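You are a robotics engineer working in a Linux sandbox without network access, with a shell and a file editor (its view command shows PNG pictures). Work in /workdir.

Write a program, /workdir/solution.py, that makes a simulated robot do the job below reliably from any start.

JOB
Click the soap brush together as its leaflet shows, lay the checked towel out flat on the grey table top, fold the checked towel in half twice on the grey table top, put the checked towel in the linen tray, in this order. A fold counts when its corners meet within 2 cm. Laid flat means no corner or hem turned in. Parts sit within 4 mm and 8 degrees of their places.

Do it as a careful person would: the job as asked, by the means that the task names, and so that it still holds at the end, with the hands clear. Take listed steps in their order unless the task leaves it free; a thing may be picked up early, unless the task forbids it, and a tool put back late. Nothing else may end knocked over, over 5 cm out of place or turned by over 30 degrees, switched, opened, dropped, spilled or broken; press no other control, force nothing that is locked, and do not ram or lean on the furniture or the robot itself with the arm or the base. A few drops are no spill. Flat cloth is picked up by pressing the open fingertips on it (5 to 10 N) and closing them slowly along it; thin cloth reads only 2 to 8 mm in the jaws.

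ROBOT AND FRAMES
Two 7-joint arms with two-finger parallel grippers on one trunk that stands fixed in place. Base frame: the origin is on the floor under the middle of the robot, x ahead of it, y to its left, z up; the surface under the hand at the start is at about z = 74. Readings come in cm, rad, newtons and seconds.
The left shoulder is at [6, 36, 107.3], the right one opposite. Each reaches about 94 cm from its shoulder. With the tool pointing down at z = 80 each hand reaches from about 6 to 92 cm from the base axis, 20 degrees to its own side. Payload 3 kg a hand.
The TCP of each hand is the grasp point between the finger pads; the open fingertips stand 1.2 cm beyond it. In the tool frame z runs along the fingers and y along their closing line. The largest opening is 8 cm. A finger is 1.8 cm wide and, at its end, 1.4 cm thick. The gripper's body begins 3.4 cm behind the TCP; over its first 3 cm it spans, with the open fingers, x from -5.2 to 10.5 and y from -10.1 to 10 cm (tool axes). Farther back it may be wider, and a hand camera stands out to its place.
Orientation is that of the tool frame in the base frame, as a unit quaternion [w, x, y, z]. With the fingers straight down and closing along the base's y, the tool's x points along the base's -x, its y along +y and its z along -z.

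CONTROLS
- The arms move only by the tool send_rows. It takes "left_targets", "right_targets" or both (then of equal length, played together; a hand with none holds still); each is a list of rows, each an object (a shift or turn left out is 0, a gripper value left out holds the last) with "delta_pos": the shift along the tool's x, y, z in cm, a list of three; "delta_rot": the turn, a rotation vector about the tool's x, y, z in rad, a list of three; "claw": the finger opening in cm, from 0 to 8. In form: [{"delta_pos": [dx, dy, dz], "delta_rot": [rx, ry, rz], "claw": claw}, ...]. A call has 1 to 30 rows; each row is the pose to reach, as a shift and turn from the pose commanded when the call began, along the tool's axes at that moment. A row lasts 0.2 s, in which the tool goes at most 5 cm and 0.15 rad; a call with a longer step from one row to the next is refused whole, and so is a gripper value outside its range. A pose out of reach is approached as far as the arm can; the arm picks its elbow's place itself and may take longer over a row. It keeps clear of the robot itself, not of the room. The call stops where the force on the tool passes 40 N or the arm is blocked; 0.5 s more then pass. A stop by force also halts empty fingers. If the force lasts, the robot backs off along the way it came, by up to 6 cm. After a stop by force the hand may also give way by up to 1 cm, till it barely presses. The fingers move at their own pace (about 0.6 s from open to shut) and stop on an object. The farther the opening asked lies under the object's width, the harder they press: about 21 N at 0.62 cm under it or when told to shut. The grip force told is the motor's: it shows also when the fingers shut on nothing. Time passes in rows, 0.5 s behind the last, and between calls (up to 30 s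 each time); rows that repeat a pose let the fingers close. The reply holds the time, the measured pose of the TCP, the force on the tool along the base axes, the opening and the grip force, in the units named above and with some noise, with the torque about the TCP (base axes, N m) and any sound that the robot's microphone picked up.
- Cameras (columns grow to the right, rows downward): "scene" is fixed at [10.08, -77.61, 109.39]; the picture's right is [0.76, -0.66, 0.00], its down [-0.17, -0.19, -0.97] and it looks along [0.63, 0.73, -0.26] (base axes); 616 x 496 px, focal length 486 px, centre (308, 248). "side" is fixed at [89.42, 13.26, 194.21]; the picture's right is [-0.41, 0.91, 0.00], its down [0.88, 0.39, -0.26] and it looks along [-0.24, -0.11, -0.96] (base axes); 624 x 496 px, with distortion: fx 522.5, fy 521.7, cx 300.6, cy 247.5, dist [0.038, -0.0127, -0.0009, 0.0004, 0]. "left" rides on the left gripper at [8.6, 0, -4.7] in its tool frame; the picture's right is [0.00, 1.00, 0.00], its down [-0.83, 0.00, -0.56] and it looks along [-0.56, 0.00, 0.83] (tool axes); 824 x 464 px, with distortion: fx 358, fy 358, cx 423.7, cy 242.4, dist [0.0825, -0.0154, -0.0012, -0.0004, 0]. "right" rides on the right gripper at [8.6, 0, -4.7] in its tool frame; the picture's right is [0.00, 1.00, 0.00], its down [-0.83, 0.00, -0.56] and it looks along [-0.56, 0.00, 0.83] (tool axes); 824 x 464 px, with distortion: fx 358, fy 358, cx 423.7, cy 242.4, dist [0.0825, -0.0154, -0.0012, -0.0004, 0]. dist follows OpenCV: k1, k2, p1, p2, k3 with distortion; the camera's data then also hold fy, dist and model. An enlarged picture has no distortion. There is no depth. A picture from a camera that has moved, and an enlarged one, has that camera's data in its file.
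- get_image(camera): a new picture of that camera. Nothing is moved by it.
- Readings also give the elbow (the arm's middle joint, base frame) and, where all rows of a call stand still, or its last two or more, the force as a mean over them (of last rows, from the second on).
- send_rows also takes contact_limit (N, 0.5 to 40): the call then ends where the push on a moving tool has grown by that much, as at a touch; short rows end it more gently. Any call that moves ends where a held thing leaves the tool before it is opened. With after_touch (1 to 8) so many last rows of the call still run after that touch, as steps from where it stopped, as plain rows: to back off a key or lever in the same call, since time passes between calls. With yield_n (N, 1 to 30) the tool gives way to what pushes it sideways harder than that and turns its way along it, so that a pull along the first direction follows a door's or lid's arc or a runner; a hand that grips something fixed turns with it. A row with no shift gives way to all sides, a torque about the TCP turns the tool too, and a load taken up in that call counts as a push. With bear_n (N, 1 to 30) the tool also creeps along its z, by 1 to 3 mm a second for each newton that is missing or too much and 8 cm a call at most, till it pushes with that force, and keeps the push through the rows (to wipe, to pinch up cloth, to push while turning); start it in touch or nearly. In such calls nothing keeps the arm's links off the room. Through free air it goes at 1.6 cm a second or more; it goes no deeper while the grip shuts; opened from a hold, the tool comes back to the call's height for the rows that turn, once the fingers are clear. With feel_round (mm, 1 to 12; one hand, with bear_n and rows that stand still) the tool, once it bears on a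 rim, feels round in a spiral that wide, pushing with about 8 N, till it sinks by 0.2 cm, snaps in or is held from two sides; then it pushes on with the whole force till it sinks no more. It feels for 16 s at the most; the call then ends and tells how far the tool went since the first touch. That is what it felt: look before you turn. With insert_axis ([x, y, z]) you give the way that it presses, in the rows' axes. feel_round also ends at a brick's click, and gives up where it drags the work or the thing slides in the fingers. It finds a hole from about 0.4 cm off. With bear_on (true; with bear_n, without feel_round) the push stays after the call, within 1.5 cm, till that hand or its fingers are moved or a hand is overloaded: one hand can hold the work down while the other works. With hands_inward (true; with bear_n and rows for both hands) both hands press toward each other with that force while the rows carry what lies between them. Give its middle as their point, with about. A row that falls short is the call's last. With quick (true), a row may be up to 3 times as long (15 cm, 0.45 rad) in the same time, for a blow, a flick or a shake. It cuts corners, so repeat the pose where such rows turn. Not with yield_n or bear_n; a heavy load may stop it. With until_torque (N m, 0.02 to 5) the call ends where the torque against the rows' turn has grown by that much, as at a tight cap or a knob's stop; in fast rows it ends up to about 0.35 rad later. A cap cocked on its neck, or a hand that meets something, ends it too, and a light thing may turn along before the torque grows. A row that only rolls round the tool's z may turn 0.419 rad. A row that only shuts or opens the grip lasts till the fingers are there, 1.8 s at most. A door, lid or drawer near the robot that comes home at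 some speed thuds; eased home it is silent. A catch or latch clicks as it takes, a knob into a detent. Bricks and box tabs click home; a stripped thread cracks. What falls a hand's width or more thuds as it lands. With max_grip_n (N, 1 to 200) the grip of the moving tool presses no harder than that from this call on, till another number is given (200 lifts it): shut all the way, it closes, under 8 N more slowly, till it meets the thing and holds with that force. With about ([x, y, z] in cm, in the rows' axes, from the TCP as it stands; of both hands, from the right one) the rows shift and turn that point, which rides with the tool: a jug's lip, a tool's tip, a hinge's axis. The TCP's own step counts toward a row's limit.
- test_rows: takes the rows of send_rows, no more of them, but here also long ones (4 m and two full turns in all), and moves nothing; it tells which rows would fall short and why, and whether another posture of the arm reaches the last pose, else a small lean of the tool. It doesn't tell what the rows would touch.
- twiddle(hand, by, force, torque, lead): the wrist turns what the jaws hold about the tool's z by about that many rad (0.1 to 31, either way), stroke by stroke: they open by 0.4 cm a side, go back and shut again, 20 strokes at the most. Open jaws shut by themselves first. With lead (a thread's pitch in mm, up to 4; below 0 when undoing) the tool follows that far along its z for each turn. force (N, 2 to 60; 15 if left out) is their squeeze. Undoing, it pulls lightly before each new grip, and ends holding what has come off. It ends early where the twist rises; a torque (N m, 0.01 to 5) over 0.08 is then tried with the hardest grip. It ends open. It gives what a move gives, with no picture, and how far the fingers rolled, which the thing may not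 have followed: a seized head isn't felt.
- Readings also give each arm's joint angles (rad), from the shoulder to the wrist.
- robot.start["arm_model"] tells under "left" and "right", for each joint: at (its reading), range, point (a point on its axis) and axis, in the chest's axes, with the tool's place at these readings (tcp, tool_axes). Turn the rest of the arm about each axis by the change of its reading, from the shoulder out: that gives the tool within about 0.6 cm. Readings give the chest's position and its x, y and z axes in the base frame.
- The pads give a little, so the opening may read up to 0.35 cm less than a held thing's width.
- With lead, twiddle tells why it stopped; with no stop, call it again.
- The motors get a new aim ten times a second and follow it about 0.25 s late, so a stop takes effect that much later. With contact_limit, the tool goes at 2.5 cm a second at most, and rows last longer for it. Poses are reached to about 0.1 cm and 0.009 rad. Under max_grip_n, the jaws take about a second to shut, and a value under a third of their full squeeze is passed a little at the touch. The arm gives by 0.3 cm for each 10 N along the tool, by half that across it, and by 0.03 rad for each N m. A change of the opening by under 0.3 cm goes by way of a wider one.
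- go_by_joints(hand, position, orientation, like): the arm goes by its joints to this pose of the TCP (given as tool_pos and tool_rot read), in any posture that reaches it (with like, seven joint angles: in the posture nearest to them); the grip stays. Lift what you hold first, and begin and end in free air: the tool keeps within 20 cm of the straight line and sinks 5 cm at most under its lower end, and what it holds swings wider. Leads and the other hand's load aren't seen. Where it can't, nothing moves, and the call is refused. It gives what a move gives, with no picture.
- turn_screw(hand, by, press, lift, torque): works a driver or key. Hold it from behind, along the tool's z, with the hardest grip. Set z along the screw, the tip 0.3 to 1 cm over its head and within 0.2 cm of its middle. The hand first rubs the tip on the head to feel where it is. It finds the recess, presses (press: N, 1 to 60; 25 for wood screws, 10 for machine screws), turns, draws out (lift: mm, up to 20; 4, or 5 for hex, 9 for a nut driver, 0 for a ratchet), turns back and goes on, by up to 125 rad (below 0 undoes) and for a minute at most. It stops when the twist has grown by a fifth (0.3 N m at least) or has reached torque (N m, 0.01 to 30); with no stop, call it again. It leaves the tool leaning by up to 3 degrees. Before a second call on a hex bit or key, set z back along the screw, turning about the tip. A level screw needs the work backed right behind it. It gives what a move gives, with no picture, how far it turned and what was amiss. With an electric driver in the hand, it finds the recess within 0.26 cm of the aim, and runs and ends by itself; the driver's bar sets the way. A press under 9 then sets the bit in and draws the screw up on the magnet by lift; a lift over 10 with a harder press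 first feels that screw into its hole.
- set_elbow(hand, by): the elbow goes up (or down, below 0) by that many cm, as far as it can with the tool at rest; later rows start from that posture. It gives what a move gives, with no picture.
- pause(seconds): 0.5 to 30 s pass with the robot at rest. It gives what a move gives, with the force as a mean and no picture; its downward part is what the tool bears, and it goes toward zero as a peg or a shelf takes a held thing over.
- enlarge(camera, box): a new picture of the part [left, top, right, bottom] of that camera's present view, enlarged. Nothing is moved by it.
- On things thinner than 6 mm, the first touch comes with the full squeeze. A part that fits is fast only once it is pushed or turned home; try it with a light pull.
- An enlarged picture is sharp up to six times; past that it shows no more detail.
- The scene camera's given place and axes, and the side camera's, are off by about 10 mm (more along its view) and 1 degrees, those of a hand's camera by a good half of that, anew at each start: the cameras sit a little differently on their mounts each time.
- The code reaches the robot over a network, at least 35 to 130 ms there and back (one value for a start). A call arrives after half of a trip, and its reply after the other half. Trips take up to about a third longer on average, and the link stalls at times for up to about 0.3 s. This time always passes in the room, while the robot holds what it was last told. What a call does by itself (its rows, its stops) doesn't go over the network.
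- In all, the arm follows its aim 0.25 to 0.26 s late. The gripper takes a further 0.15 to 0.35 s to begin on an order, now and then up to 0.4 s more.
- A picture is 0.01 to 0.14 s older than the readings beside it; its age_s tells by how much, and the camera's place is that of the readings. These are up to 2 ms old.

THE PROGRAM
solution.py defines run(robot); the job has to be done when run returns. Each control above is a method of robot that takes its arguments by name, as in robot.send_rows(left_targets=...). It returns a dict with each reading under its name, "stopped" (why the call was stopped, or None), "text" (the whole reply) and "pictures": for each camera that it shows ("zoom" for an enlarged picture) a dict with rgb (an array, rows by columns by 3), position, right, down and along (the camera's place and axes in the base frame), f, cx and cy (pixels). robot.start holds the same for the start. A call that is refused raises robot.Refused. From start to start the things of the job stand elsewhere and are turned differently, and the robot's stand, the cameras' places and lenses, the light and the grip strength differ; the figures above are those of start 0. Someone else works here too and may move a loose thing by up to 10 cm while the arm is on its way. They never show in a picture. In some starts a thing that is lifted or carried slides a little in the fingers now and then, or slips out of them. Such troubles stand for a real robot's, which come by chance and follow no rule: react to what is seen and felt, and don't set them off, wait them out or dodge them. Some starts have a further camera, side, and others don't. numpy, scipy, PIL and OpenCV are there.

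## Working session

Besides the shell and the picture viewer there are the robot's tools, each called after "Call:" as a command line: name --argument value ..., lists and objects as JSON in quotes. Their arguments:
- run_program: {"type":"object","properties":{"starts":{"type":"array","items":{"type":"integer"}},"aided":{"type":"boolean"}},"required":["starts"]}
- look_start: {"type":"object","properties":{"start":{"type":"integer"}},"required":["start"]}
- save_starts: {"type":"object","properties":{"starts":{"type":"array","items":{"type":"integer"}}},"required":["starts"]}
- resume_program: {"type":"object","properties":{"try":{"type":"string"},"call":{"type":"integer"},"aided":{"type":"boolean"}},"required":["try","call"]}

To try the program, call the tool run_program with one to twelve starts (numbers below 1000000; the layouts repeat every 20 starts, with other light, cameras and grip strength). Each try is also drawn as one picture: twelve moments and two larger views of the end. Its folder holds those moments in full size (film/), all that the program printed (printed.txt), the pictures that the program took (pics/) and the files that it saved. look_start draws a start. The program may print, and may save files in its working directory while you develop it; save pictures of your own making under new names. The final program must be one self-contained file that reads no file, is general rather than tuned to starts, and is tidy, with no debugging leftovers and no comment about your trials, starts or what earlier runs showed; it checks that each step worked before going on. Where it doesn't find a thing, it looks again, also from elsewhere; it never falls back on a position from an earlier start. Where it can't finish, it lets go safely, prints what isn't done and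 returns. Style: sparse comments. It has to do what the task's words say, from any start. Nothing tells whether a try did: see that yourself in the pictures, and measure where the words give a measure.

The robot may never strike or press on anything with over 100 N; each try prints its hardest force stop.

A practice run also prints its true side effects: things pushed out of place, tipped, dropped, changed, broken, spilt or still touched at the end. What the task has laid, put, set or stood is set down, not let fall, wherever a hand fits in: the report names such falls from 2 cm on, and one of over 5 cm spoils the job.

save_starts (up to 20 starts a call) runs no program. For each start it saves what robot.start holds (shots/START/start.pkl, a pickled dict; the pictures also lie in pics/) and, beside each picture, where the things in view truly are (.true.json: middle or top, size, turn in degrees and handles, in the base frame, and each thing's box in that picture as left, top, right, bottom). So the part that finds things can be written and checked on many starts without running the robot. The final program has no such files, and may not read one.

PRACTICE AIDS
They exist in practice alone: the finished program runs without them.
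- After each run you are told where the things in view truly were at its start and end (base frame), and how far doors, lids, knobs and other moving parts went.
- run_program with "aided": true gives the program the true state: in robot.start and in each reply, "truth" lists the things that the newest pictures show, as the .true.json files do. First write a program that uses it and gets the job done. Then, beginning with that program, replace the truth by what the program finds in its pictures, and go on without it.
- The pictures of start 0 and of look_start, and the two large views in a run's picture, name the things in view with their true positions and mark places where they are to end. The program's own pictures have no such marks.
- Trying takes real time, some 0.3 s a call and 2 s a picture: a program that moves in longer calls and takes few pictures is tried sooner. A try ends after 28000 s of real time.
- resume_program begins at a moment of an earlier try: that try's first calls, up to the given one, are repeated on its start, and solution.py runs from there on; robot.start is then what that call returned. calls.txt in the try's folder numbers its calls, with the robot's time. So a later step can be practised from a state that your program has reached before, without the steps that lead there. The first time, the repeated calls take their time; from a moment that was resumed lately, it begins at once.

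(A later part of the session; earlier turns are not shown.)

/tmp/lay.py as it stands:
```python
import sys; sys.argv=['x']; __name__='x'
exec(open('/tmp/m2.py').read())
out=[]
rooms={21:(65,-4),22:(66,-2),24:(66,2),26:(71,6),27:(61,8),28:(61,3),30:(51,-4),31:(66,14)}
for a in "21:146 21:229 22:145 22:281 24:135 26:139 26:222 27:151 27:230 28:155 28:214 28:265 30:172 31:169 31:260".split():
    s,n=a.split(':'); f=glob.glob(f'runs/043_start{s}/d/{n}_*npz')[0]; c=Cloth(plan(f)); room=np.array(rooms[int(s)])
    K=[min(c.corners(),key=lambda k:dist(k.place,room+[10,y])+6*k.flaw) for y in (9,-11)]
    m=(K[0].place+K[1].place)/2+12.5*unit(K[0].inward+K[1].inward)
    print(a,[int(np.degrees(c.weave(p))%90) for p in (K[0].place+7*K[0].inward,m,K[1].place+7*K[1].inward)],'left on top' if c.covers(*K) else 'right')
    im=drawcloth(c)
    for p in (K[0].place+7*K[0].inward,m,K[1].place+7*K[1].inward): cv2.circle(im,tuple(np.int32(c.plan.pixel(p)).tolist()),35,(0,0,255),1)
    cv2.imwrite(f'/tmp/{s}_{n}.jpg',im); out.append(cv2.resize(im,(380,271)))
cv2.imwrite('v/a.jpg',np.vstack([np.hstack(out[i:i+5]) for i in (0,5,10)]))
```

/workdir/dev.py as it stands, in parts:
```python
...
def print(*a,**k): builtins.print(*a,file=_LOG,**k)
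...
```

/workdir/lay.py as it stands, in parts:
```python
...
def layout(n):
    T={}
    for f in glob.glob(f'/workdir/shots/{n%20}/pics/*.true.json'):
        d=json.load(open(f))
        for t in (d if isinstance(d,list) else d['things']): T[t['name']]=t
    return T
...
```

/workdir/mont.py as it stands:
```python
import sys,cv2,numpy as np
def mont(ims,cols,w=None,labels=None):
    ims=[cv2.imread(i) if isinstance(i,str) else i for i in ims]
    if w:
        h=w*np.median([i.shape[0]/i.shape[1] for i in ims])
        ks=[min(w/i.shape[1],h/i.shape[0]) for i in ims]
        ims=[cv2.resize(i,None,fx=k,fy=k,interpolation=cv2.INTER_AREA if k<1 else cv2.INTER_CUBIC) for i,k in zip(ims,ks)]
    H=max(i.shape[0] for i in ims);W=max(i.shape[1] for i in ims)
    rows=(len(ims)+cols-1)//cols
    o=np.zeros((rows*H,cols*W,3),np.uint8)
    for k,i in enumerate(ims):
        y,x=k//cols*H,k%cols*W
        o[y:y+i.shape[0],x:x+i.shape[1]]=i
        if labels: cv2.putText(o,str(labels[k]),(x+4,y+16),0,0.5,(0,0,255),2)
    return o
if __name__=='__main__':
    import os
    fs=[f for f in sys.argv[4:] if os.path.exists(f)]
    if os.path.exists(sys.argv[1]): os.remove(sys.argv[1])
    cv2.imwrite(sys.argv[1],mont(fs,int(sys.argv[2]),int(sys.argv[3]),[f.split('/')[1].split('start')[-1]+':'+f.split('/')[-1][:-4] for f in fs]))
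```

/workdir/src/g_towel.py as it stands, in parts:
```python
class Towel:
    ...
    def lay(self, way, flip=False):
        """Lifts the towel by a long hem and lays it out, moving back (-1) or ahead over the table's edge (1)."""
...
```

```bash
cd /workdir && cat src/a_base.py src/c_site.py dev.py full.py loop.py; cat solution.py | head -60
```

```text
import contextlib
import functools
import itertools
import math

import cv2
import numpy as np
from scipy import ndimage, optimize
from scipy.spatial.transform import Rotation

HANDS = ("left", "right")
OTHER = {"left": "right", "right": "left"}
SIDE = {"left": 1.0, "right": -1.0}
DOWN = np.diag([-1.0, 1.0, -1.0])
UP = np.array([0.0, 0.0, 1.0])
TABLE = 74.0
TIP = 1.2
ARM_LENGTH, ARM_FOLDED, WRIST_OFFSET, WRIST_BACK = 71.9, 21.4, 8.8, 20.7
WRIST_PLAY = 2.7
EASY_POSTURE = [0.0, 0.2, 0.0, 1.8, 0.0, 1.6, 0.0]
CAMERA, CAMERA_AXIS = np.array([8.6, 0.0, -4.7]), np.array([-0.563, 0.0, 0.826])


class Failed(Exception):
    """A step could not be done."""


class Lost(Exception):
    """A thing is not where it was seen, or not held as planned; the step can be tried again."""


class Missed(Lost):
    """The fingers shut on nothing."""


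def unit(v):
    v = np.asarray(v, float)
    return v / np.maximum(np.linalg.norm(v, axis=-1, keepdims=True), 1e-9)


def dist(a, b):
    return float(np.linalg.norm(np.asarray(a, float) - np.asarray(b, float)))


def at(xy, z):
    return np.array([xy[0], xy[1], z], float)


def heading(angle):
    return np.array([math.cos(angle), math.sin(angle)])


def bearing(v):
    return math.atan2(v[1], v[0])


def left_of(v):
    return np.array([-v[1], v[0]])


def frame(angle):
    """Columns: the direction at this bearing and the one to its left."""
    return np.column_stack([heading(angle), left_of(heading(angle))])


def lattice(xs, ys, zs):
    return np.array(list(itertools.product(xs, ys, zs)), float)


def circle(radius, z, count=48):
    return np.array([at(radius * heading(a), z) for a in np.arange(count) * 2 * math.pi / count])


def resampled(path, run, steps):
    return np.column_stack([np.interp(steps, run, c) for c in path.T])


def lengths_along(path):
    return np.concatenate([[0], np.cumsum(np.linalg.norm(np.diff(path, axis=0), axis=1))])


def wrap(angle, period=2 * math.pi):
    return (angle + period / 2) % period - period / 2


def turn(vector):
    return Rotation.from_rotvec(np.asarray(vector, float)).as_matrix()


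def rotvec(matrix):
    return Rotation.from_matrix(matrix).as_rotvec()


def down(yaw=0.0, pitch=0.0):
    """Fingers down, turned by yaw; a positive pitch swings the tips ahead."""
    return turn([0, 0, yaw]) @ turn([0, -pitch, 0]) @ DOWN


class Arms:
    """Moves both hands to poses given in the base frame."""

    def __init__(self, robot):
        self.robot = robot
        self.last = robot.start
        self.heard = ""
        chest = np.array(robot.start["chest position"], float)
        self.shoulder = {h: chest + robot.start["arm_model"][h]["point"][0] for h in HANDS}

    def pos(self, hand):
        return np.array(self.last[hand + "_tool_pos"], float)

    def rot(self, hand):
        w, x, y, z = self.last[hand + "_tool_rot"]
        return Rotation.from_quat([x, y, z, w]).as_matrix()

    def pose(self, hand):
        return self.pos(hand), self.rot(hand)

    def width(self, hand):
        return float(self.last[hand + "_gripper_width"])

    def force(self, hand):
        return np.array(self.last.get(hand + "_mean force", self.last[hand + "_contact_force"]), float)

    def extent(self, hand, position, rotation):
        """The distance from the shoulder to the wrist at this pose."""
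        arm = np.asarray(position, float) - WRIST_BACK * rotation[:, 2] - self.shoulder[hand]
        along = arm @ rotation[:, 2]
        return math.hypot(along, math.sqrt(max(arm @ arm - along ** 2, 0)) - WRIST_OFFSET)

    def slack(self, hand, position, rotation):
        """How far the arm is from being stretched or folded at this pose."""
        extent = self.extent(hand, position, rotation)
        return min(ARM_LENGTH - extent, extent - ARM_FOLDED)

    def leaned(self, hand, position, rotation, spare=2.0):
        """The pose with the tool leaned outward or inward just enough to reach it."""
        axis = unit(np.cross(np.asarray(position, float) - self.shoulder[hand], UP))
        axis *= 1 if self.extent(hand, position, rotation) > ARM_LENGTH / 2 else -1
        for lean in np.arange(0, 1.1, 0.03):
            tilted = turn(lean * axis) @ rotation
            if self.slack(hand, position, tilted) > spare:
                break
        return np.asarray(position, float), tilted

    def wrist(self, hand, position, yaw):
        """How far the last joint is from the middle of its range when the tool is turned to this yaw."""
        return wrap(yaw - bearing(position[:2] - self.shoulder[hand][:2]) + SIDE[hand] * math.pi / 4)

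    def way(self, hand, start, end):
        """The poses from one to another, turning the way round that the wrist allows."""
        ends = []
        for position, rotation in (start, end):
            tilt = unit(np.cross(-UP, rotation[:, 2])) * math.acos(np.clip(-rotation[2, 2], -1, 1))
            yaw = bearing(-(turn(-tilt) @ rotation)[:, 0])
            ends.append(np.array([*position, *tilt, self.wrist(hand, position, yaw) - self.wrist(hand, position, 0)]))

        def pose(share):
            v = ends[0] + share * (ends[1] - ends[0])
            return v[:3], turn(v[3:6]) @ down(v[6])

        return pose

    def send(self, rows, **options):
        """Plays rows of (position, rotation, opening or None); returns why they stopped, if they did."""
        count = max(len(r) for r in rows.values())
        for first in range(0, count, 30):
            targets = {}
            for hand, poses in rows.items():
                p0, r0 = self.pose(hand) if first == 0 else poses[first - 1][:2]
                targets[hand + "_targets"] = out = []
                for p, r, claw in poses[first:first + 30]:
                    out.append({"delta_pos": (r0.T @ (p - p0)).tolist(), "delta_rot": rotvec(r0.T @ r).tolist()})
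                    if claw is not None:
                        out[-1]["claw"] = float(np.clip(claw, 0, 8))
            self.last = self.robot.send_rows(**targets, **options)
            self.heard += str(self.last.get("heard", ""))
            if self.last["stopped"]:
                return self.last["stopped"]
            if "bear_n" not in options and any(dist(r[:first + 30][-1][0], self.pos(h)) > 1.5 for h, r in rows.items()):
                return "the hand fell short of its aim"
        return None

    def move(self, *legs, speed=22.0, spin=0.7, claw=None, hold=0, **options):
        """Each leg maps hands to a position or to (position, rotation); the legs run one after another."""
        hands = [h for h in HANDS if any(h in leg for leg in legs)]
        now = {h: self.pose(h) for h in hands}
        rows = {h: [] for h in hands}
        for leg in legs:
            goal = dict(now)
            for h, g in leg.items():
                goal[h] = (np.asarray(g[0], float), g[1]) if isinstance(g, tuple) else (np.asarray(g, float), now[h][1])
            ways = {h: self.way(h, now[h], goal[h]) for h in hands}
            seconds = 0.01
            for way in ways.values():
                for (p0, r0), (p1, r1) in itertools.pairwise(map(way, np.linspace(0, 1, 7))):
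                    seconds = max(seconds, 6 * dist(p0, p1) / speed, 6 * np.linalg.norm(rotvec(r0.T @ r1)) / spin)
            steps = math.ceil(seconds / 0.2)
            for h in hands:
                rows[h] += [(*ways[h](k / steps), (claw or {}).get(h)) for k in range(1, steps + 1)]
            now = goal
        return self.send({h: r + [r[-1]] * hold for h, r in rows.items()}, **options)

    def go(self, hand, *stops, claw=None, **options):
        return self.move(*({hand: s} for s in stops), claw={hand: claw}, **options)

    def grip(self, hands, *openings, **options):
        return self.send({h: [(*self.pose(h), w) for w in openings] for h in hands}, **options)

    def unwind(self, hand, position, rotation):
        """Goes to a pose by the joints, if the arm fell short of it or is wound up at the shoulder."""
        joints = self.last[hand + "_joint angles"]
        if abs(joints[0]) > 1.3 or abs(joints[2]) > 0.7 or dist(self.pos(hand), position) > 3:
            with contextlib.suppress(self.robot.Refused):
                self.last = self.robot.go_by_joints(hand=hand, position=position.tolist(), like=EASY_POSTURE,
                                                    orientation=np.roll(Rotation.from_matrix(rotation).as_quat(), 1).tolist())

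    def wait(self, seconds):
        self.last = self.robot.pause(seconds=seconds)


TRAY_HALF, TRAY_RIM, TRAY_FLOOR = np.array([15.25, 11.25]), 2.8, 0.6
MARGIN = 1.2
REST_HALF, REST_HEIGHT = np.array([3.7, 2.2]), 0.7
LEAFLET_HALF, LEAFLET_HEIGHT, LEAFLET_LEAN = 21.0, 26.5, math.radians(30)
HAND_BODY = np.vstack([lattice((-3.2, 0, 3.2), np.linspace(-10.1, 10.1, 7), (-3.4, -10)),
                       lattice((-5.2,), (-4, 0, 4), (-4, -9)),
                       lattice((7, 10.5), (-1.6, 1.6), (-3.4, -8)),
                       lattice((-5, 5), (-5, 5), (-15, -22))])


def box_gap(excess):
    """The distance from a box, given how far a point lies beyond each pair of its faces."""
    return np.linalg.norm(np.maximum(excess, 0), axis=-1) + np.minimum(excess.max(-1), 0)


class Site:
    """The table and what stands on it. Boxes are (middle, bearing), posts are (middle, radius, height)."""

    def __init__(self, front, left, tray, leaflet):
        self.front, self.left, self.tray, self.leaflet = front, left, tray, leaflet
        self.rest = None
        self.posts = {}

    def on_table(self, xy):
        return (xy[..., 0] > self.front - 0.6) & (xy[..., 1] < self.left + 0.6)

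    def gaps(self, points, but=()):
        """Each point's distance from the nearest thing on the table."""
        xy, height = points[..., :2], points[..., 2:] - TABLE
        excess = [np.concatenate([np.linalg.norm(xy - place, axis=-1, keepdims=True) - radius, height - top], -1)
                  for name, (place, radius, top) in self.posts.items() if name not in but]
        for name, box, half, top in (("tray", self.tray, TRAY_HALF, TRAY_RIM), ("rest", self.rest, REST_HALF, REST_HEIGHT)):
            if box and name not in but:
                excess.append(np.concatenate([np.abs((xy - box[0]) @ frame(box[1])) - half, height - top], -1))
        local = (xy - self.leaflet[0]) @ frame(self.leaflet[1])
        face = height * math.sin(LEAFLET_LEAN) - local[..., :1] * math.cos(LEAFLET_LEAN)
        excess.append(np.concatenate([face, np.abs(local[..., 1:]) - LEAFLET_HALF, height - LEAFLET_HEIGHT], -1))
        return np.min([box_gap(e) for e in excess], axis=0)

    def room_for(self, position, rotation, opening, but=()):
        """The hand's distance from the things on the table, and that of its body from the table."""
        fingers = np.vstack([lattice((-0.9, 0.9), (-opening / 2 - 1.4, 0, opening / 2 + 1.4), (TIP,)),
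                             lattice((-1, 1), (-opening / 2 - 2.8, opening / 2 + 2.8), (-2,))])
        body = HAND_BODY @ rotation.T + position
        return min(self.gaps(np.vstack([body, fingers @ rotation.T + position]), but).min(), body[:, 2].min() - TABLE)

    def screen(self, view):
        """Hides the leaflet and the posts in a view."""
        for place, radius, top in self.posts.values():
            view.hide(at(place, TABLE) + np.vstack([circle(radius + 0.6, 0), circle(min(radius, 2.7) + 0.6, top)]))
        back = LEAFLET_HEIGHT * math.tan(LEAFLET_LEAN)
        view.hide(np.array([at(self.leaflet[0] + frame(self.leaflet[1]) @ [x, side * (LEAFLET_HALF + 0.7)], TABLE + z)
                            for x, z in ((-0.5, 0), (20, 0), (back - 0.5, LEAFLET_HEIGHT + 0.7)) for side in (-1, 1)]))
        return view
import sys,glob,time,pickle,json
for _f in sorted(glob.glob('/workdir/src/*.py')):
    exec(compile(open(_f).read(),_f,'exec'))
np.set_printoptions(precision=2,suppress=True,linewidth=200)
T0=time.time()
def truth(r):
    return {t['name']:t for t in r.get('truth',[])}
def log(A,tag,hands=HANDS):
    r=A.last
    extra=[l for l in r['text'].split('\n') if not l.startswith(('left_','right_','chest','time','left joints','right joints'))]
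    print(f"[{time.time()-T0:.0f}|{r['time']}] {tag}", *(f"{h[0]}:{r[h+'_tool_pos']} w{r[h+'_gripper_width']} g{r[h+'_grip_force']} F{A.force(h)}" for h in hands), [e[:150] for e in extra] or '')
def pj(c,p):
    d=np.array(p)-c['position']; z=d@c['along']
    return c['cx']+c['f']*(d@c['right'])/z, c['cy']+c['f']*(d@c['down'])/z, z
def zoom(robot,cam,p,half,c=None):
    c=c or robot.get_image(camera=cam)['pictures'][cam]
    u,v,z=pj(c,p); h=half*c['f']/z
    H,W=c['rgb'].shape[:2]
    return robot.enlarge(camera=cam,box=[int(max(0,u-h)),int(max(0,v-h)),int(min(W,u+h)),int(min(H,v+h))])
import builtins,os
_LOG=open('log.txt','a',buffering=1) if '/runs/' in os.getcwd() else sys.stdout
def print(*a,**k): builtins.print(*a,file=_LOG,**k)
def tw(r):
    t=truth(r).get('checked towel')
    return t and (t['own_corners'],t['lies_open'])
def loadpic(f):
    d=json.load(open(f[:-4]+'.json')); d['rgb']=cv2.imread(f)[:,:,::-1].copy(); return d

CAM=np.array([8.6,0,-4.7]); ALONG=np.array([-0.563,0,0.826])
def viewpose(target,d,yaw,pitch,roll=0):
    R=turn([roll,0,0])@down(yaw,pitch)
    return (np.array(target)-d*(R@ALONG)-R@CAM,R)
_N=[0]
def snap(A,h,tag,box=None,mount=None):
    r=A.robot.get_image(camera=h) if box is None else A.robot.enlarge(camera=h,box=box)
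    p=r['pictures'][h if box is None else 'zoom']; _N[0]+=1
    os.makedirs('d',exist_ok=True); n=f'd/{_N[0]:03d}_{tag}_{h}'
    cv2.imwrite(n+'.png',p['rgb'][:,:,::-1])
    d={k:(v.tolist() if hasattr(v,'tolist') else v) for k,v in p.items() if k!='rgb'}
    d['last']={k:v for k,v in A.last.items() if k.startswith(('left_','right_'))}; d['truth']=r.get('truth')
    json.dump(d,open(n+'.json','w'))
    TR.update(truth(r))
    return View(p,mount)
TR={}

class Spy:
    """wraps robot: logs every call, saves pictures with truth"""
    def __init__(s,robot): s.r=robot; s.start=robot.start; s.Refused=robot.Refused; s.last=robot.start; s.n=0; TR.update(truth(robot.start))
    def __getattr__(s,name):
        f=getattr(s.r,name)
        def call(**k):
            import inspect
            s.n+=1; r=f(**k); TR.update(truth(r))
            who=[fr.function for fr in inspect.stack(0)[1:7] if fr.function not in('send','move','go','grip','carry','look','run','<module>','_run_code','_run_module_as_main','wrapped','g')][:2]
            if 'left_tool_pos' in r:
                s.last=r
                hs=[h for h in HANDS if h+'_targets' in k] or HANDS
                extra=[l[:110] for l in r['text'].split('\n') if not l.startswith(('left_','right_','chest','time','left joints','right joints'))]
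                extra=['touch' if 'as much as was asked' in e else e for e in extra]
                print(f"{s.n} [{time.time()-T0:.0f}|{r['time']}] {'<'.join(who)}", *(f"{h[0]}:{np.round(r[h+'_tool_pos'],1).tolist()} w{r[h+'_gripper_width']} g{r[h+'_grip_force']:.0f} F{np.round(r[h+'_contact_force']).astype(int).tolist()}".replace(', ',',') for h in hs), *extra)
            for cam,p in r.get('pictures',{}).items():
                os.makedirs('d',exist_ok=True); n=f"d/{s.n:03d}_{('rep' if who[0]=='own' else who[-1]) if who else 'run'}_{k['camera']}"
                cv2.imwrite(n+'.png',p['rgb'][:,:,::-1])
                d={a:(v.tolist() if hasattr(v,'tolist') else v) for a,v in p.items() if a!='rgb'}
                d['last']={a:v for a,v in s.last.items() if a.startswith(('left_','right_'))}; d['truth']=r.get('truth')
                json.dump(d,open(n+'.json','w')); CUR[0]=n
                if tw(r) and 'towel' in SHOW and tw(r)!=CUR[1]: print('     truth',str(tw(r)).replace(', ',',')); CUR[1]=tw(r)
            return r
        return call
CUR=['d/000',None]; SHOW={'towel'}
def drawcloth(c):
    im=c.plan.rgb[:,:,::-1].copy(); im[~c.plan.seen]//=2
    for p in c.plan.pixel(c.outline[::4]): cv2.circle(im,tuple(np.int32(p).tolist()),0,(255,0,255),-1)
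    for k in c.corners():
        a,b=(tuple(np.int32(c.plan.pixel(p)).tolist()) for p in (k.place,k.place+3*k.inward))
        cv2.line(im,a,b,(0,0,255),1); cv2.putText(im,f'{k.flaw:.1f}',a,0,0.5,(255,0,0),2)
    return im
def hook():
    ci=Cloth.__init__
    def wrapped(self,plan,*a,**k):
        ci(self,plan,*a,**k); im=drawcloth(self)
        if len(self.outline)>100:
            h=Sheet(self.outline); print(f'     sheet mid {h.middle} L{h.lengths} W{h.widths} rag {h.ragged:.1f} blunt {h.blunt.round(1)} area {self.area:.0f}')
        if 'checked towel' in TR:
            for i,p in enumerate(TR['checked towel']['own_corners']):
                q=tuple(np.int32(plan.pixel(plan.view.slide(p,plan.z))).tolist()); cv2.circle(im,q,5,(0,255,255),1); cv2.putText(im,str(i),(q[0]-16,q[1]+14),0,0.5,(0,255,255),2)
        cv2.imwrite(CUR[0]+'_plan.jpg',im)
        np.savez_compressed(CUR[0]+'_plan.npz',rgb=plan.rgb,seen=plan.seen,origin=plan.origin,cell=plan.cell,z=plan.z,eye=plan.view.eye)
    Cloth.__init__=wrapped
def TrueSite():
    tb=TR['grey table top']['top']; t=TR['linen tray']; tray=(np.array(t.get('top',t.get('centre'))[:2]),math.radians(t['yaw']+90))
    t=TR['soap brush leaflet']; a=math.radians(t['yaw']+90)
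    s=Site(tb[0]-30.75,tb[1]+48,tray,(np.array(t['centre'][:2])-9.9*heading(a),a))
    t=TR['ring rest']; s.rest=(np.array(t['centre'][:2]),math.radians(t['yaw']+90))
    for n,t in TR.items():
        if n in('brush dish','bristle head','soap chamber','push top'): s.posts[n]=(np.array(t['centre'][:2]),max(t['size'][:2])/2,t['foot_top_z'][1]-74)
    return s
def xcal(A,E):
    V=[E.look(h) for h in HANDS]
    A.move({h:at(A.pos(h),108) for h in HANDS})
    for x,y,d,yaw,pitch,roll in [(78,12,60,0.3,0.3,0),(68,0,50,0.9,0.0,0.15),(64,0,50,-0.3,-0.45,0.55),(58,18,50,-0.6,-0.8,0.15),(52,26,56,0,-0.55,0),(70,22,62,0,-0.35,0)]:
        A.move({h:viewpose([x,SIDE[h]*y,74],d,-SIDE[h]*yaw,pitch,-SIDE[h]*roll) for h in HANDS},hold=1)
        V+=[E.look(h) for h in HANDS]
    E.mounts,P=fit_mounts(V,HANDS*7); print('mounts',E.mounts); pickle.dump(E.mounts,open(f'/workdir/cache/m{NUM}.pkl','wb'))
def sidepic(robot,p,half=28):
    return zoom(robot,'scene',p,half,robot.r.get_image(camera='scene')['pictures']['scene'])

import re,traceback
sys.path.insert(0,'/workdir')
NUM=int((re.findall(r'start(\d+)',os.getcwd()) or [0])[-1])
def prime(robot,cal=True):
    """works both from a start and from a resumed moment"""
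    import lay
    TR.update(lay.layout(NUM)); TR.update(json.load(open('/workdir/cache/leaf.json')).get(str(NUM%20),{}))
    hook(); R=Spy(robot)
    if 'arm_model' not in robot.start or 'left' not in robot.start.get('pictures',{}) or 'right' not in robot.start.get('pictures',{}):
        st=dict(R.pause(seconds=0.5)); st['arm_model']=pickle.load(open(f'/workdir/shots/{NUM%20}/start.pkl','rb'))['arm_model']
        st['pictures']={h:R.get_image(camera=h)['pictures'][h] for h in HANDS}; R.start=st
    A=Arms(R); E=Eyes(R,A); f=f'/workdir/cache/m{NUM}.pkl'
    if os.path.exists(f): E.mounts=pickle.load(open(f,'rb'))
    elif cal: xcal(A,E)
    return R,A,E
def guarded(f):
    def run(robot):
        global T0; T0=time.time()
        try: f(robot)
        except Exception: print(traceback.format_exc()[-900:])
    return run
def clear_parts(A):
    """dev: shove everything that is in the towel's way to the left edge"""
    S=TrueSite(); lim=S.tray[0][1]+13+48
    for name,z,w in (('push top',1.5,6),('soap chamber',2.6,8),('bristle head',4.2,6),('brush dish',2.3,4)):
        p,r,top=S.posts[name]
        if p[1]-r>lim+3: continue
        c=lattice(S.front+np.arange(5,34),S.left-np.arange(r+0.5,14),(74,)); ok=S.gaps(c,(name,))>r+1.5
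        to=c[np.argmax(c[:,1]-100*~ok-0.01*abs(c[:,0]-p[0]))][:2]; off=np.array([-3.7*(r>4),0])
        rot=A.leaned('left',at(max(p,to,key=lambda q:q[0])+off,74+z+8),down(-1.57))[1]
        A.go('left',(at(p+off,86),rot),at(p+off,74+z),claw=w); A.grip(['left'],0,max_grip_n=25)
        A.go('left',at(p+off,80+z),at(to+off,80+z),at(to+off,74+z)); A.grip(['left'],min(w,A.width('left')+1.5)); A.go('left',at(to+off,86))
        TR[name]['centre'][:2]=to.tolist(); S.posts[name]=(to,r,top)
def own(R):
    R.get_image(camera='scene'); return np.array(TR['checked towel']['own_corners'])
def variant():
    n=int(open('/workdir/cache/n').read()); open('/workdir/cache/n','w').write(str(n+1)); print('VARIANT',n); return n
def spread():
    C=np.array(TR['checked towel']['own_corners'])[:,:2]
    return f"01 {C[1]-C[0]} 32 {C[2]-C[3]} 30 {C[0]-C[3]} 21 {C[1]-C[2]} max {max(dist(a,b) for a in C for b in C):.1f}"
def traced(obj,*names):
    for n in names:
        def g(*a,f=getattr(obj,n),n=n,**k):
            v=f(*a,**k); print('   ',n,'->',v); return v
        setattr(obj,n,g)
DEBUG={}
def loadview(f,mounts=None):
    d=loadpic(f); d={k:(np.array(v) if isinstance(v,list) and k!='truth' else v) for k,v in d.items()}
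    L=d['last']; hand=min(HANDS,key=lambda h:dist(L[h+'_tool_pos'],d['position']))
    class FA(Arms):
        def __init__(s): s.last=L
    class FR:
        def get_image(s,camera): return {'pictures':{camera:d}}
    E=Eyes.__new__(Eyes); E.arms=FA(); E.robot=FR(); E.mounts=mounts or {h:np.zeros(6) for h in HANDS}
    v=E.look(hand); v.hand=hand; v.truth={t['name']:t for t in d['truth'] or []}; v.arms=E.arms; return v
def surveyed(n):
    d=f"/workdir/runs/0{22 if n<10 else 23}_start{n}"; fs=sorted(glob.glob(d+'/d/*xcal*.png'))
    V=[loadview(f) for f in fs]; c=f'/workdir/cache/sv{n}.pkl'
    if not os.path.exists(c): pickle.dump(fit_mounts(V,[v.hand for v in V]),open(c,'wb'))
    M,P=pickle.load(open(c,'rb')); import lay; T=lay.layout(n); T.update(json.load(open('/workdir/cache/leaf.json')).get(str(n),{}))
    for v in V: v.remount(M[v.hand]); T.update(v.truth)
    return V,M,P,T
def DEBUG_PRINT(*a): print('   >',*(round(float(v),2) if isinstance(v,(float,np.floating)) else v for v in a))
def brush_truth(R):
    for c in('left','scene'): R.get_image(camera=c)
    d=np.array(TR['brush dish']['centre']); ok=True; out=[]
    for n,z in(('bristle head',76.95),('brush seal',77.9),('soap chamber',80.4),('push top',82.95)):
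        e=np.array(TR[n]['centre'])-at(d,z); ok&=np.linalg.norm(e)<0.33 and min(TR[n]['tilt'],180-TR[n]['tilt'])<5; out.append(f"{e.round(2).tolist()}/{TR[n]['tilt']}")
    print('RES brush',ok,d,*out)
def begin(robot):
    import lay
    TR.update(lay.layout(NUM)); hook(); R=Spy(robot); A=Arms(R); E=Eyes(R,A); S,V=survey(A,E)
    pickle.dump(E.mounts,open(f'/workdir/cache/m{NUM}.pkl','wb')); return R,A,E,S,V
def save_site(S):
    pickle.dump(dict(front=S.front,left=S.left,tray=S.tray,leaflet=S.leaflet,rest=S.rest,dish=S.posts.get(DISH)),open(f'/workdir/cache/site{NUM}.pkl','wb'))
def load_site():
    d=pickle.load(open(f'/workdir/cache/site{NUM}.pkl','rb')); S=Site(d['front'],d['left'],d['tray'],d['leaflet']); S.rest=d['rest']; S.posts={DISH:d['dish']}; return S
def DEBUG_STAGE(stage,h,T):
    t=TR.get('checked towel'); out=''
    if t:
        C=np.array(t['own_corners']); out=f"open {t['lies_open']}"; m=max(dist(a,b) for a in C for b in C)
        if m<7: out+=f" SPREAD {m:.1f} {((C[:,:2]-C[:,:2].mean(0))@h.left).round(1)}"
        elif dist(C[0],C[1])+dist(C[2],C[3])<12: out+=f" PAIRS {(C[1]-C[0])[:2].round(1)} {(C[2]-C[3])[:2].round(1)}"
    neat=f"mid{(h.middle-T.room).round(0)} L{h.lengths.round(1)} W{h.widths.round(1)} r{h.ragged:.1f} b{h.blunt.max():.1f} a{h.area/47/33:.3f}" if h.ragged<3.5 and h.blunt.max()<4.5 else ''
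    print(f"STAGE {stage} @{CUR[0][2:].split('_')[0]} {neat} {out}")
    if time.time()-T0>DEBUG.get('limit',1e9): raise Failed('time is up')
    return -1 if stage==2 and DEBUG.get('loop') else stage
import random
random.seed(NUM)
DEBUG['coin']=lambda: True
def _fold():
    v=random.choice(DEBUG.get('folds',[(-0.7,5,3.5,0.6)])); DEBUG_PRINT('fold',*v); return v
DEBUG['fold']=_fold
DEBUG['pic']=lambda:None; DEBUG['watch']=lambda p:None
def watching(T):
    A=T.arms; P=[0]
    def watch(p): P[0]=at(p,74); A.go('left',A.leaned('left',np.array([T.site.front-3,p[1]+32,84]),down(-1.57,0.72)),claw=8)
    DEBUG['watch']=watch; DEBUG['pic']=lambda:T.eyes.look('left',P[0]+lattice((-5,7),(-3,3),(-4,4)))
exec(open('/workdir/dev.py').read())
@guarded
def run(robot):
    SHOW.clear(); R,A,E,S,V=begin(robot); B=Brush(A,E,S); T=Towel(A,E,S)
    B.assemble(V,T.spot(0,LONG/2)); save_site(S); print('RES calls',R.n); SHOW.add('towel')
    T.sight_tray(); T.choose_room(); print('RES room',T.room.round())
    T.stow(); print('RES DONE')
exec(open('/workdir/dev.py').read())
@guarded
def run(robot):
    SHOW.clear(); R,A,E,S,V=begin(robot); B=Brush(A,E,S); T=Towel(A,E,S); DEBUG.update(limit=3000,loop=True)
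    B.assemble(V,T.spot(0,LONG/2)); save_site(S); print('RES calls',R.n); SHOW.add('towel')
    T.sight_tray(); T.choose_room(); print('RES room',T.room.round())
    T.stow(); print('RES DONE')
exec(open('/workdir/dev.py').read()); exec(open('/workdir/exp.py').read())
@guarded
def run(robot):
    SHOW.clear(); R,A,E=prime(robot); T=Towel(A,E,load_site()); v=variant()
    c,h=look(T,'a'); OUT[0]=c.outline; edgepinch(R,T,h,*[(0.8,4,8),(1.2,5.5,8)][v])
```

```bash
cd /workdir && grep -n "^def " exp.py | tail -30; sed -n '/^def look/,/^def /p' exp.py | head -40; sed -n '/^def layers/,/^def /p' exp.py | head -40;  sed -n '/^def uturn/,$p' exp.py | head -120; cat tw.sh pl.sh; cat ed.py
```

```text
198:def nip(R,T,off,ops,press,lift=7):
208:def midfold(R,T,strip,op,press,x=-0.5):
216:def endscoop(R,T,strip,op,out,roll,press):
225:def zfold(R,T,strip,end):
233:def rolled(T,hand,place,z,yaw,direction,roll):
236:def midgrab(R,T,strip,op,press,x=-0.5,y=0,grip=40):
246:def land(R,T,name,pic=False):
252:def relift(T,name):
255:def section(R,T,off,op,press,step,x=1.1):
263:def frontcam(T,p):
265:def frontpic(T,p,z0=-0.5,z1=5,half=5):
267:def staged(R,T,strip,op,press,w1,dz,grip=15,x=-0.5,pics=True,step=0.7):
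280:def finish(R,T):
282:def gather(R,T,strip,strokes,dz,xg=-0.5,pics=True,grip=15):
298:def hangdraw(R,T,path=None,pic=True):
303:def rescoop(T,pack):
308:def tilted(T,hand,place,z,yaw,back,roll,op=0):
315:def plough(R,T,h,op,roll,press,pics=True):
328:def over(R,T,h,roll,short,z=1.5):
333:def plough(R,T,h,op,take,roll,press,x=0):
342:def over(R,T,h,roll,path,rel,after,x=0):
350:def tryscoop(R,T,hand,edge,back,take,op,press,roll,stop,later=math.pi+0.4,lift=2.5):
358:def swing(R,T,h,a0,l0,ang,at_l=5.4,hand='right',press=2,step=1.4):
367:def shove(R,T,h,d,half,run,hand='right',press=2,look=True):
375:def sandwich(R,T,y,alpha,gap=0.4,hand='right',roll=1):
381:def jut(R,T,y,under,close,pics=(4,2,0)):
392:def jut(R,T,y,under,close,pics=(3,0),hand='left'):
403:def ylay(R,T,path,near='left'):
414:def uturn(R,T,pack,way,r=8,arm=13):
420:def edgepinch(R,T,pack,depth,op,press,off=0,grip=30):
def look(T,tag):
    T.stand_over(T.room); c=T.see('right',T.room,(23,32),0.2); h=Sheet(c.outline); DEBUG_STAGE(tag,h,T); return c,h
def stance(T,hand,way,v):
def layers(axis):
    C=np.array(TR['checked towel']['own_corners']); m=C[:,:2].mean(0)
    print('   > along',((C[:,:2]-m)@axis).round(1),'across',((C[:,:2]-m)@left_of(axis)).round(1),'z',C[:,2]-74,'max',round(max(dist(a,b) for a in C for b in C),1))
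def tray(R,T,pack,along,depth,opening,rel):
def uturn(R,T,pack,way,r=8,arm=13):
    corners=pack.corners[np.argsort(pack.corners[:,0])]; near,far=corners[:2].mean(0),corners[2:].mean(0); a0=bearing(far-near)
    pivot=far-arm*heading(a0); end=np.array([T.site.front+2+arm,pivot[1]+way*r]); path=[]
    for k in np.linspace(0,1,26):
        a=a0+k*(way*math.pi-a0); path.append((pivot+k*(end-pivot)+arm*heading(a),a))
    T.drag({'right':0},path); print('   > want',path[-1]); c,h=look(T,'b'); layers(heading(0)); return h
def edgepinch(R,T,pack,depth,op,press,off=0,grip=30):
    A=T.arms; hand='right'; corners=pack.corners[np.argsort(pack.corners[:,0])]; near,far=corners[:2].mean(0),corners[2:].mean(0); d=unit(far-near)
    middle,angle=T.site.tray; o=OUT[0]; loc=(o-far)@frame(bearing(d)); e=[loc[(abs(loc[:,1]-off-s*(op/2+0.7))<0.6)&(loc[:,0]>-5),0].mean() for s in(1,-1)]; print('   > edge',np.round(e,1))
    p=far+(np.mean(e)-depth)*d+off*left_of(d); inward=bearing(-d)-math.atan((e[0]-e[1])/(op+1.4))
    S={hand:T.stance(hand,p,inward,False,op)}; T.touch(S,press,3.5)
    T.slide({hand:[((0,0),w) for w in (op,0,0)]},press); w=A.width(hand)
    A.move(T.rise([hand],0.8),claw={hand:0},hold=2,max_grip_n=grip); T.twist[hand]=S[hand][2]; print('   > w',w,A.width(hand))
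    T.carry(*({hand:T.holding(hand,p-r*d,z,math.pi)} for r,z in((1,6),(7,18),(10,28))),speed=15)
    brink=(T.site.front-middle[0])/math.cos(angle)
    legs=[{hand:T.holding(hand,middle+run*heading(angle)+off*left_of(d),z,angle+math.pi,("tray",))} for run,z in((brink-9,28),(brink-9,7),(-15,7),(-5,6),(5,4.5),(11,2.4))]
    T.carry(legs[0],speed=15,hold=4); sidepic(R,A.pos(hand)-12*UP,16); layers(heading(0))
    T.carry(*legs[1:],speed=12); T.release([hand],5)
    c=T.find(T.site.tray[0]); DEBUG_STAGE('t',Sheet(c.outline),T); layers(heading(0))
OUT=[0]
#!/bin/bash
cd /workdir; for d in runs/$1_start${2:-*}; do echo "== $d $(tail -12 $d/log.txt | grep -oE '\[[0-9]+\|[0-9.]+\]' | tail -1)"; sed -n '/RES room/,$p' $d/log.txt | grep -E "^STAGE|^RES|   > |Error|Failed:|reach|passed its|other arm|unwind" | sed -E 's/^([0-9]+) \[[^]]*\] ([a-z_<]*).*(out of reach|passed its limit|other arm).*/\1 \2 \3/; s/^([0-9]+) .*(unwind).*/\1 \2/; s/np.float64//g; s/(\.[0-9])[0-9]{3,}/\1/g; s/pinched //; s/corner \[/c[/; s/^   > //; s/\. / /g; s/\.\]/]/g; s/passed its limit/40N/' | tr -s ' ' | tr '\n' ';' | sed 's/STAGE/\n S/g'; echo; done
#!/bin/bash
# pl.sh RUN cols width start:call,call ...
cd /workdir; r=$1; c=$2; w=$3; shift 3; fs=""; for a in "$@"; do for k in $(echo ${a#*:} | tr ',' ' '); do fs="$fs $(ls runs/${r}_start${a%:*}/d/$(printf %03d $((10#$k)))_*plan.jpg)"; done; done; python3 mont.py v/a.jpg $c $w $fs
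import re
class F:
    def __init__(s,n): s.p='/workdir/src/'+n+'.py'; s.s=open(s.p).read()
    def __enter__(s): return s
    def __exit__(s,t,*a):
        if t is None: open(s.p,'w').write(s.s)
    def r(s,a,b,n=1):
        assert a in s.s,a; s.s=s.s.replace(a,b,n)
    def m(s,name,new,ind='    '):
        m=re.search(r'^'+ind+'def '+name+r'\(.*?\n(?=\n+ {0,%d}\S|\Z)'%len(ind),s.s,re.S|re.M); assert m,name
        s.s=s.s[:m.start()]+new.lstrip('\n')+s.s[m.end()+(0 if new else 1):]
```

```bash
cd /workdir && sed -n '/def plough/,/def release/p;/def put_in_tray/,/def sight_tray/p' src_ctx10/g_towel.py; grep -n "def " src_ctx10/g_towel.py | tr '\n' ' '; python3 -c "
import lay
for n in range(20):
    L=lay.layout(n); t=L['linen tray']; tb=L['grey table top']['top']
    print(n,{k:v for k,v in t.items() if k in('top','centre','size','yaw')},'front',round(tb[0]-30.75,1),'left',round(tb[1]+48,1))
print(lay.layout(0)['linen tray']); print(lay.layout(0)['checked towel'])
"
```

```text
    def put_in_tray(self, pack):
        """Takes the folded towel by its short crease, lets it hang before the table and draws it in over the tray's rim."""
        hand, (middle, angle) = "right", self.site.tray
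        crease = self.swing(pack)
        DEBUG["watch"](crease)
        self.take_jutting(hand, crease)
        self.carry(*({hand: self.holding(hand, crease + [run, 0], height, 0)}
                     for run, height in ((5, 6), (14, 18), (18, 27))), speed=15)
        brink = (self.site.front - middle[0]) / math.cos(angle)
        legs = [{hand: self.holding(hand, middle + run * heading(angle), height, angle, ("tray",))}
                for run, height in ((brink - 9, 27), (brink - 9, 7), (-15, 7), (-5, 6), (5, 4.5), (9.7, 2.6))]
        self.carry(legs[0], speed=15, hold=4)
        self.carry(*legs[1:], speed=12)
        self.release([hand], 5.0)

    def sight_tray(self):
6:    def __init__(self, arms, eyes, site): 14:    def choose_room(self): 30:    def spot(self, ahead, left): 34:    def see(self, hand, middle, half, z=0.15): 41:    def lookout(self, hand, middle, distance=46): 44:    def aside(self, hand): 47:    def stand_over(self, middle): 55:    def find(self, expected): 68:    def floor(self, place, margin=5.0): 73:    def rise(self, hands, by): 76:    def holding(self, hand, place, height, inward, but=()): 86:    def carry(self, *legs, **options): 92:    def stance(self, hand, place, inward, along, opening, swing=0.0): 107:    def corner_stance(self, hand, corner, later, misses=0): 114:    def touch(self, stances, press, clear=1.6): 127:    def slide(self, steps, press): 134:    def take_hold(self, stances, thickness): 143:    def pinch(self, stances, clear=1.6, ease=0.0): 151:    def release(self, hands, opening=4.0): 156:    def let_go(self): 168:    def hang_length(self, hand): 182:    def peek(self, hand, middle, half): 188:    def take_corner(self, hand, window, cost, later, ease=0.0, cloth=None): 199:    def trail(self, hand, enough): 218:    def span(self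): 221:    def stretch(self, most): 229:    def both(self, ahead, span, height, slant=0.0, left=0.0, veer=0.0): 234:    def lift_apart(self): 240:    def open_diagonal(self, span, hand, sure=False): 242:        def take(by, ahead, outward, care, seen=None): 260:    def lay(self, way, flip=False): 274:    def skim(self, sheet): 293:    def smooth(self, sheet): 307:    def unravel(self, cloth, folded): 325:    def relay(self, cloth, way, flip=False): 339:    def renew(self, cloth, sheet): 341:        def fault(hand): 357:    def spread(self, cloth, sheet, folded): 375:    def fold_lengthwise(self, sheet): 391:    def fold_across(self, strip): 395:        def rolled(pose, roll): 412:    def swing(self, pack): 436:    def take_jutting(self, hand, place): 438:        def pose(ahead, height, tilt, opening=8.0): 453:    def put_in_tray(self, pack): 468:    def sight_tray(self): 473:    def stow(self): 0 {'top': [72.1, -29.3, 74.6], 'size': [21.3, 29.3], 'yaw': -92.0} front 42.0 left 53.2
1 {'top': [71.9, -42.3, 74.6], 'size': [21.3, 29.3], 'yaw': -99.0} front 47.0 left 38.2
2 {'centre': [72.2, -39.8, 75.4], 'size': [22.5, 30.5, 2.8], 'yaw': -83.0} front 47.0 left 38.2
3 {'centre': [66.1, -27.4, 75.4], 'size': [22.5, 30.5, 2.8], 'yaw': -89.0} front 42.0 left 53.2
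4 {'centre': [78.8, -36.9, 75.4], 'size': [22.5, 30.5, 2.8], 'yaw': -101.0} front 47.0 left 43.2
5 {'centre': [59.5, -42.8, 75.4], 'size': [22.5, 30.5, 2.8], 'yaw': -85.0} front 37.0 left 38.2
6 {'centre': [83.0, -31.9, 75.4], 'size': [22.5, 30.5, 2.8], 'yaw': -93.0} front 52.0 left 48.2
7 {'centre': [62.2, -29.9, 75.4], 'size': [22.5, 30.5, 2.8], 'yaw': -85.0} front 42.0 left 48.2
8 {'centre': [64.3, -34.9, 75.4], 'size': [22.5, 30.5, 2.8], 'yaw': -82.0} front 42.0 left 43.2
9 {'centre': [71.8, -31.1, 75.4], 'size': [22.5, 30.5, 2.8], 'yaw': -83.0} front 42.0 left 48.2
10 {'centre': [53.2, -42.1, 75.4], 'size': [22.5, 30.5, 2.8], 'yaw': -87.0} front 32.0 left 38.2
11 {'centre': [72.5, -24.0, 75.4], 'size': [22.5, 30.5, 2.8], 'yaw': -93.0} front 47.0 left 53.2
12 {'centre': [51.4, -40.0, 75.4], 'size': [22.5, 30.5, 2.8], 'yaw': -82.0} front 32.0 left 38.2
13 {'centre': [72.3, -42.4, 75.4], 'size': [22.5, 30.5, 2.8], 'yaw': -93.0} front 42.0 left 38.2
14 {'centre': [63.1, -42.5, 75.4], 'size': [22.5, 30.5, 2.8], 'yaw': -80.0} front 37.0 left 38.2
15 {'centre': [73.7, -39.0, 75.4], 'size': [22.5, 30.5, 2.8], 'yaw': -87.0} front 42.0 left 43.2
16 {'top': [69.7, -29.5, 74.6], 'size': [21.3, 29.3], 'yaw': -95.0} front 47.0 left 53.2
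17 {'centre': [67.7, -40.3, 75.4], 'size': [22.5, 30.5, 2.8], 'yaw': -91.0} front 47.0 left 43.2
18 {'centre': [73.7, -50.2, 75.4], 'size': [22.5, 30.5, 2.8], 'yaw': -87.0} front 42.0 left 33.2
19 {'centre': [73.9, -39.5, 75.4], 'size': [22.5, 30.5, 2.8], 'yaw': -94.0} front 52.0 left 43.2
{'name': 'linen tray', 'top': [72.1, -29.3, 74.6], 'size': [21.3, 29.3], 'yaw': -92.0}
{'name': 'checked towel', 'centre': [63.9, 3.9, 75.8], 'corners': [[52.5, 4.5, 75.0], [68.1, -10.3, 74.1], [76.6, 0.6, 75.2], [59.2, 14.0, 75.0]], 'top_z': 79.5, 'own_corners': [[53.0, 9.6, 74.1], [64.1, 10.3, 74.2], [66.4, 9.8, 74.1], [68.1, -10.3, 74.1]], 'lies_open': 0.23, 'box': [84, 224, 256, 374]}
```

```bash
cd /workdir && ls runs/139_start79/d | head -20; tail -25 runs/139_start79/log.txt | cut -c1-220; python3 mont.py v/a.jpg 3 520 $(ls runs/139_start79/d/*plan.jpg | head -1) $(ls runs/139_start79/d/*scene.png | sed -n 2p) $(ls runs/139_start79/d/*plan.jpg | tail -1)
```

```text
002_prime_left.json
002_prime_left.png
003_prime_right.json
003_prime_right.png
006_see_right.json
006_see_right.png
006_see_right_plan.jpg
006_see_right_plan.npz
014_sidepic_scene.json
014_sidepic_scene.png
019_find_right.json
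019_find_right.png
019_find_right_plan.jpg
019_find_right_plan.npz
1 [1|435.3] prime l:[52.0,54.7,112.0] w3.99 g0 F[1,0,0] r:[64.4,-1.2,113.9] w7.98 g0 F[1,-1,0] stops so far: 1, the hardest at 40 N
VARIANT 1
4 [4|436.4] stand_over l:[52.0,54.8,112.0] w3.99 g0 F[-1,0,0] r:[64.3,-1.3,113.9] w7.98 g0 F[1,0,0] stops so far: 1, the hardest at 40 N
5 [5|437.2] stand_over r:[64.3,-1.3,113.9] w7.98 g0 F[1,0,0] stops so far: 1, the hardest at 40 N
     sheet mid [66.35 -0.98] L[24.15 22.56] W[17.35 17.33] rag 0.8 blunt [0.3 0.5 0.1 0.4] area 409
STAGE a @006 mid[-5.  0.] L[24.1 22.6] W[17.4 17.3] r0.8 b0.5 a0.261 open 0.26 SPREAD 1.1 [ 0.4 -0.1 -0.1 -0.1]
   > edge [-0.8  0.6]
7 [9|439.9] touch<edgepinch r:[76.7,-1.2,78.6] w5.51 g0 F[1,-1,0] stops so far: 1, the hardest at 40 N
8 [14|441.6] touch<edgepinch r:[76.8,-1.3,75.9] w5.51 g0 F[0,0,2] stops so far: 1, the hardest at 40 N
9 [18|442.8] touch<edgepinch r:[76.8,-1.3,75.8] w5.52 g0 F[0,0,6] stops so far: 1, the hardest at 40 N
10 [34|446.3] slide<edgepinch r:[76.9,-1.2,75.7] w0.56 g13 F[0,1,10] stops so far: 1, the hardest at 40 N
11 [39|447.5] edgepinch r:[76.7,-1.4,76.0] w0.39 g23 F[0,0,1] stops so far: 1, the hardest at 40 N
   > w 0.56 0.39
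12 [51|450.2] edgepinch r:[66.9,-0.9,103.2] w0.39 g23 F[1,0,-1] stops so far: 1, the hardest at 40 N
13 [67|454.6] edgepinch r:[42.7,-37.3,103.1] w0.39 g23 F[0,0,0] stops so far: 1, the hardest at 40 N
   > along [ 3.6  4.9 -5.7 -2.9] across [-1.1 -4.5  2.9  2.9] z [ 5.   5.7 11.6  9.4] max 14.2
15 [101|461.3] edgepinch r:[84.6,-40.4,77.5] w0.39 g23 F[1,0,0] stops so far: 1, the hardest at 40 N
16 [106|462.8] release<edgepinch r:[84.6,-40.4,77.6] w4.98 g0 F[0,0,0] stops so far: 1, the hardest at 40 N
17 [112|465.4] stand_over<find l:[51.9,54.8,111.9] w3.99 g0 F[0,0,0] r:[71.2,-39.3,114.2] w4.98 g0 F[1,0,0] stops so far: 1, the hardest at 40 N
18 [113|466.5] stand_over<find r:[71.2,-39.4,114.2] w7.99 g0 F[0,-1,0] stops so far: 1, the hardest at 40 N
     sheet mid [ 74.6  -40.41] L[21.83 23.1 ] W[16.03 13.9 ] rag 1.5 blunt [1.1 1.1 0.9 1.4] area 345
STAGE t @019 mid[  4. -39.] L[21.8 23.1] W[16.  13.9] r1.5 b1.4 a0.220 open 0.22 SPREAD 4.0 [ 0.6 -0.5 -0.8  0.6]
   > along [-0.7  0.4  0.8 -0.6] across [-1.1 -1.8  1.9  0.9] z [1.  0.7 2.1 1.3] max 4.0
```

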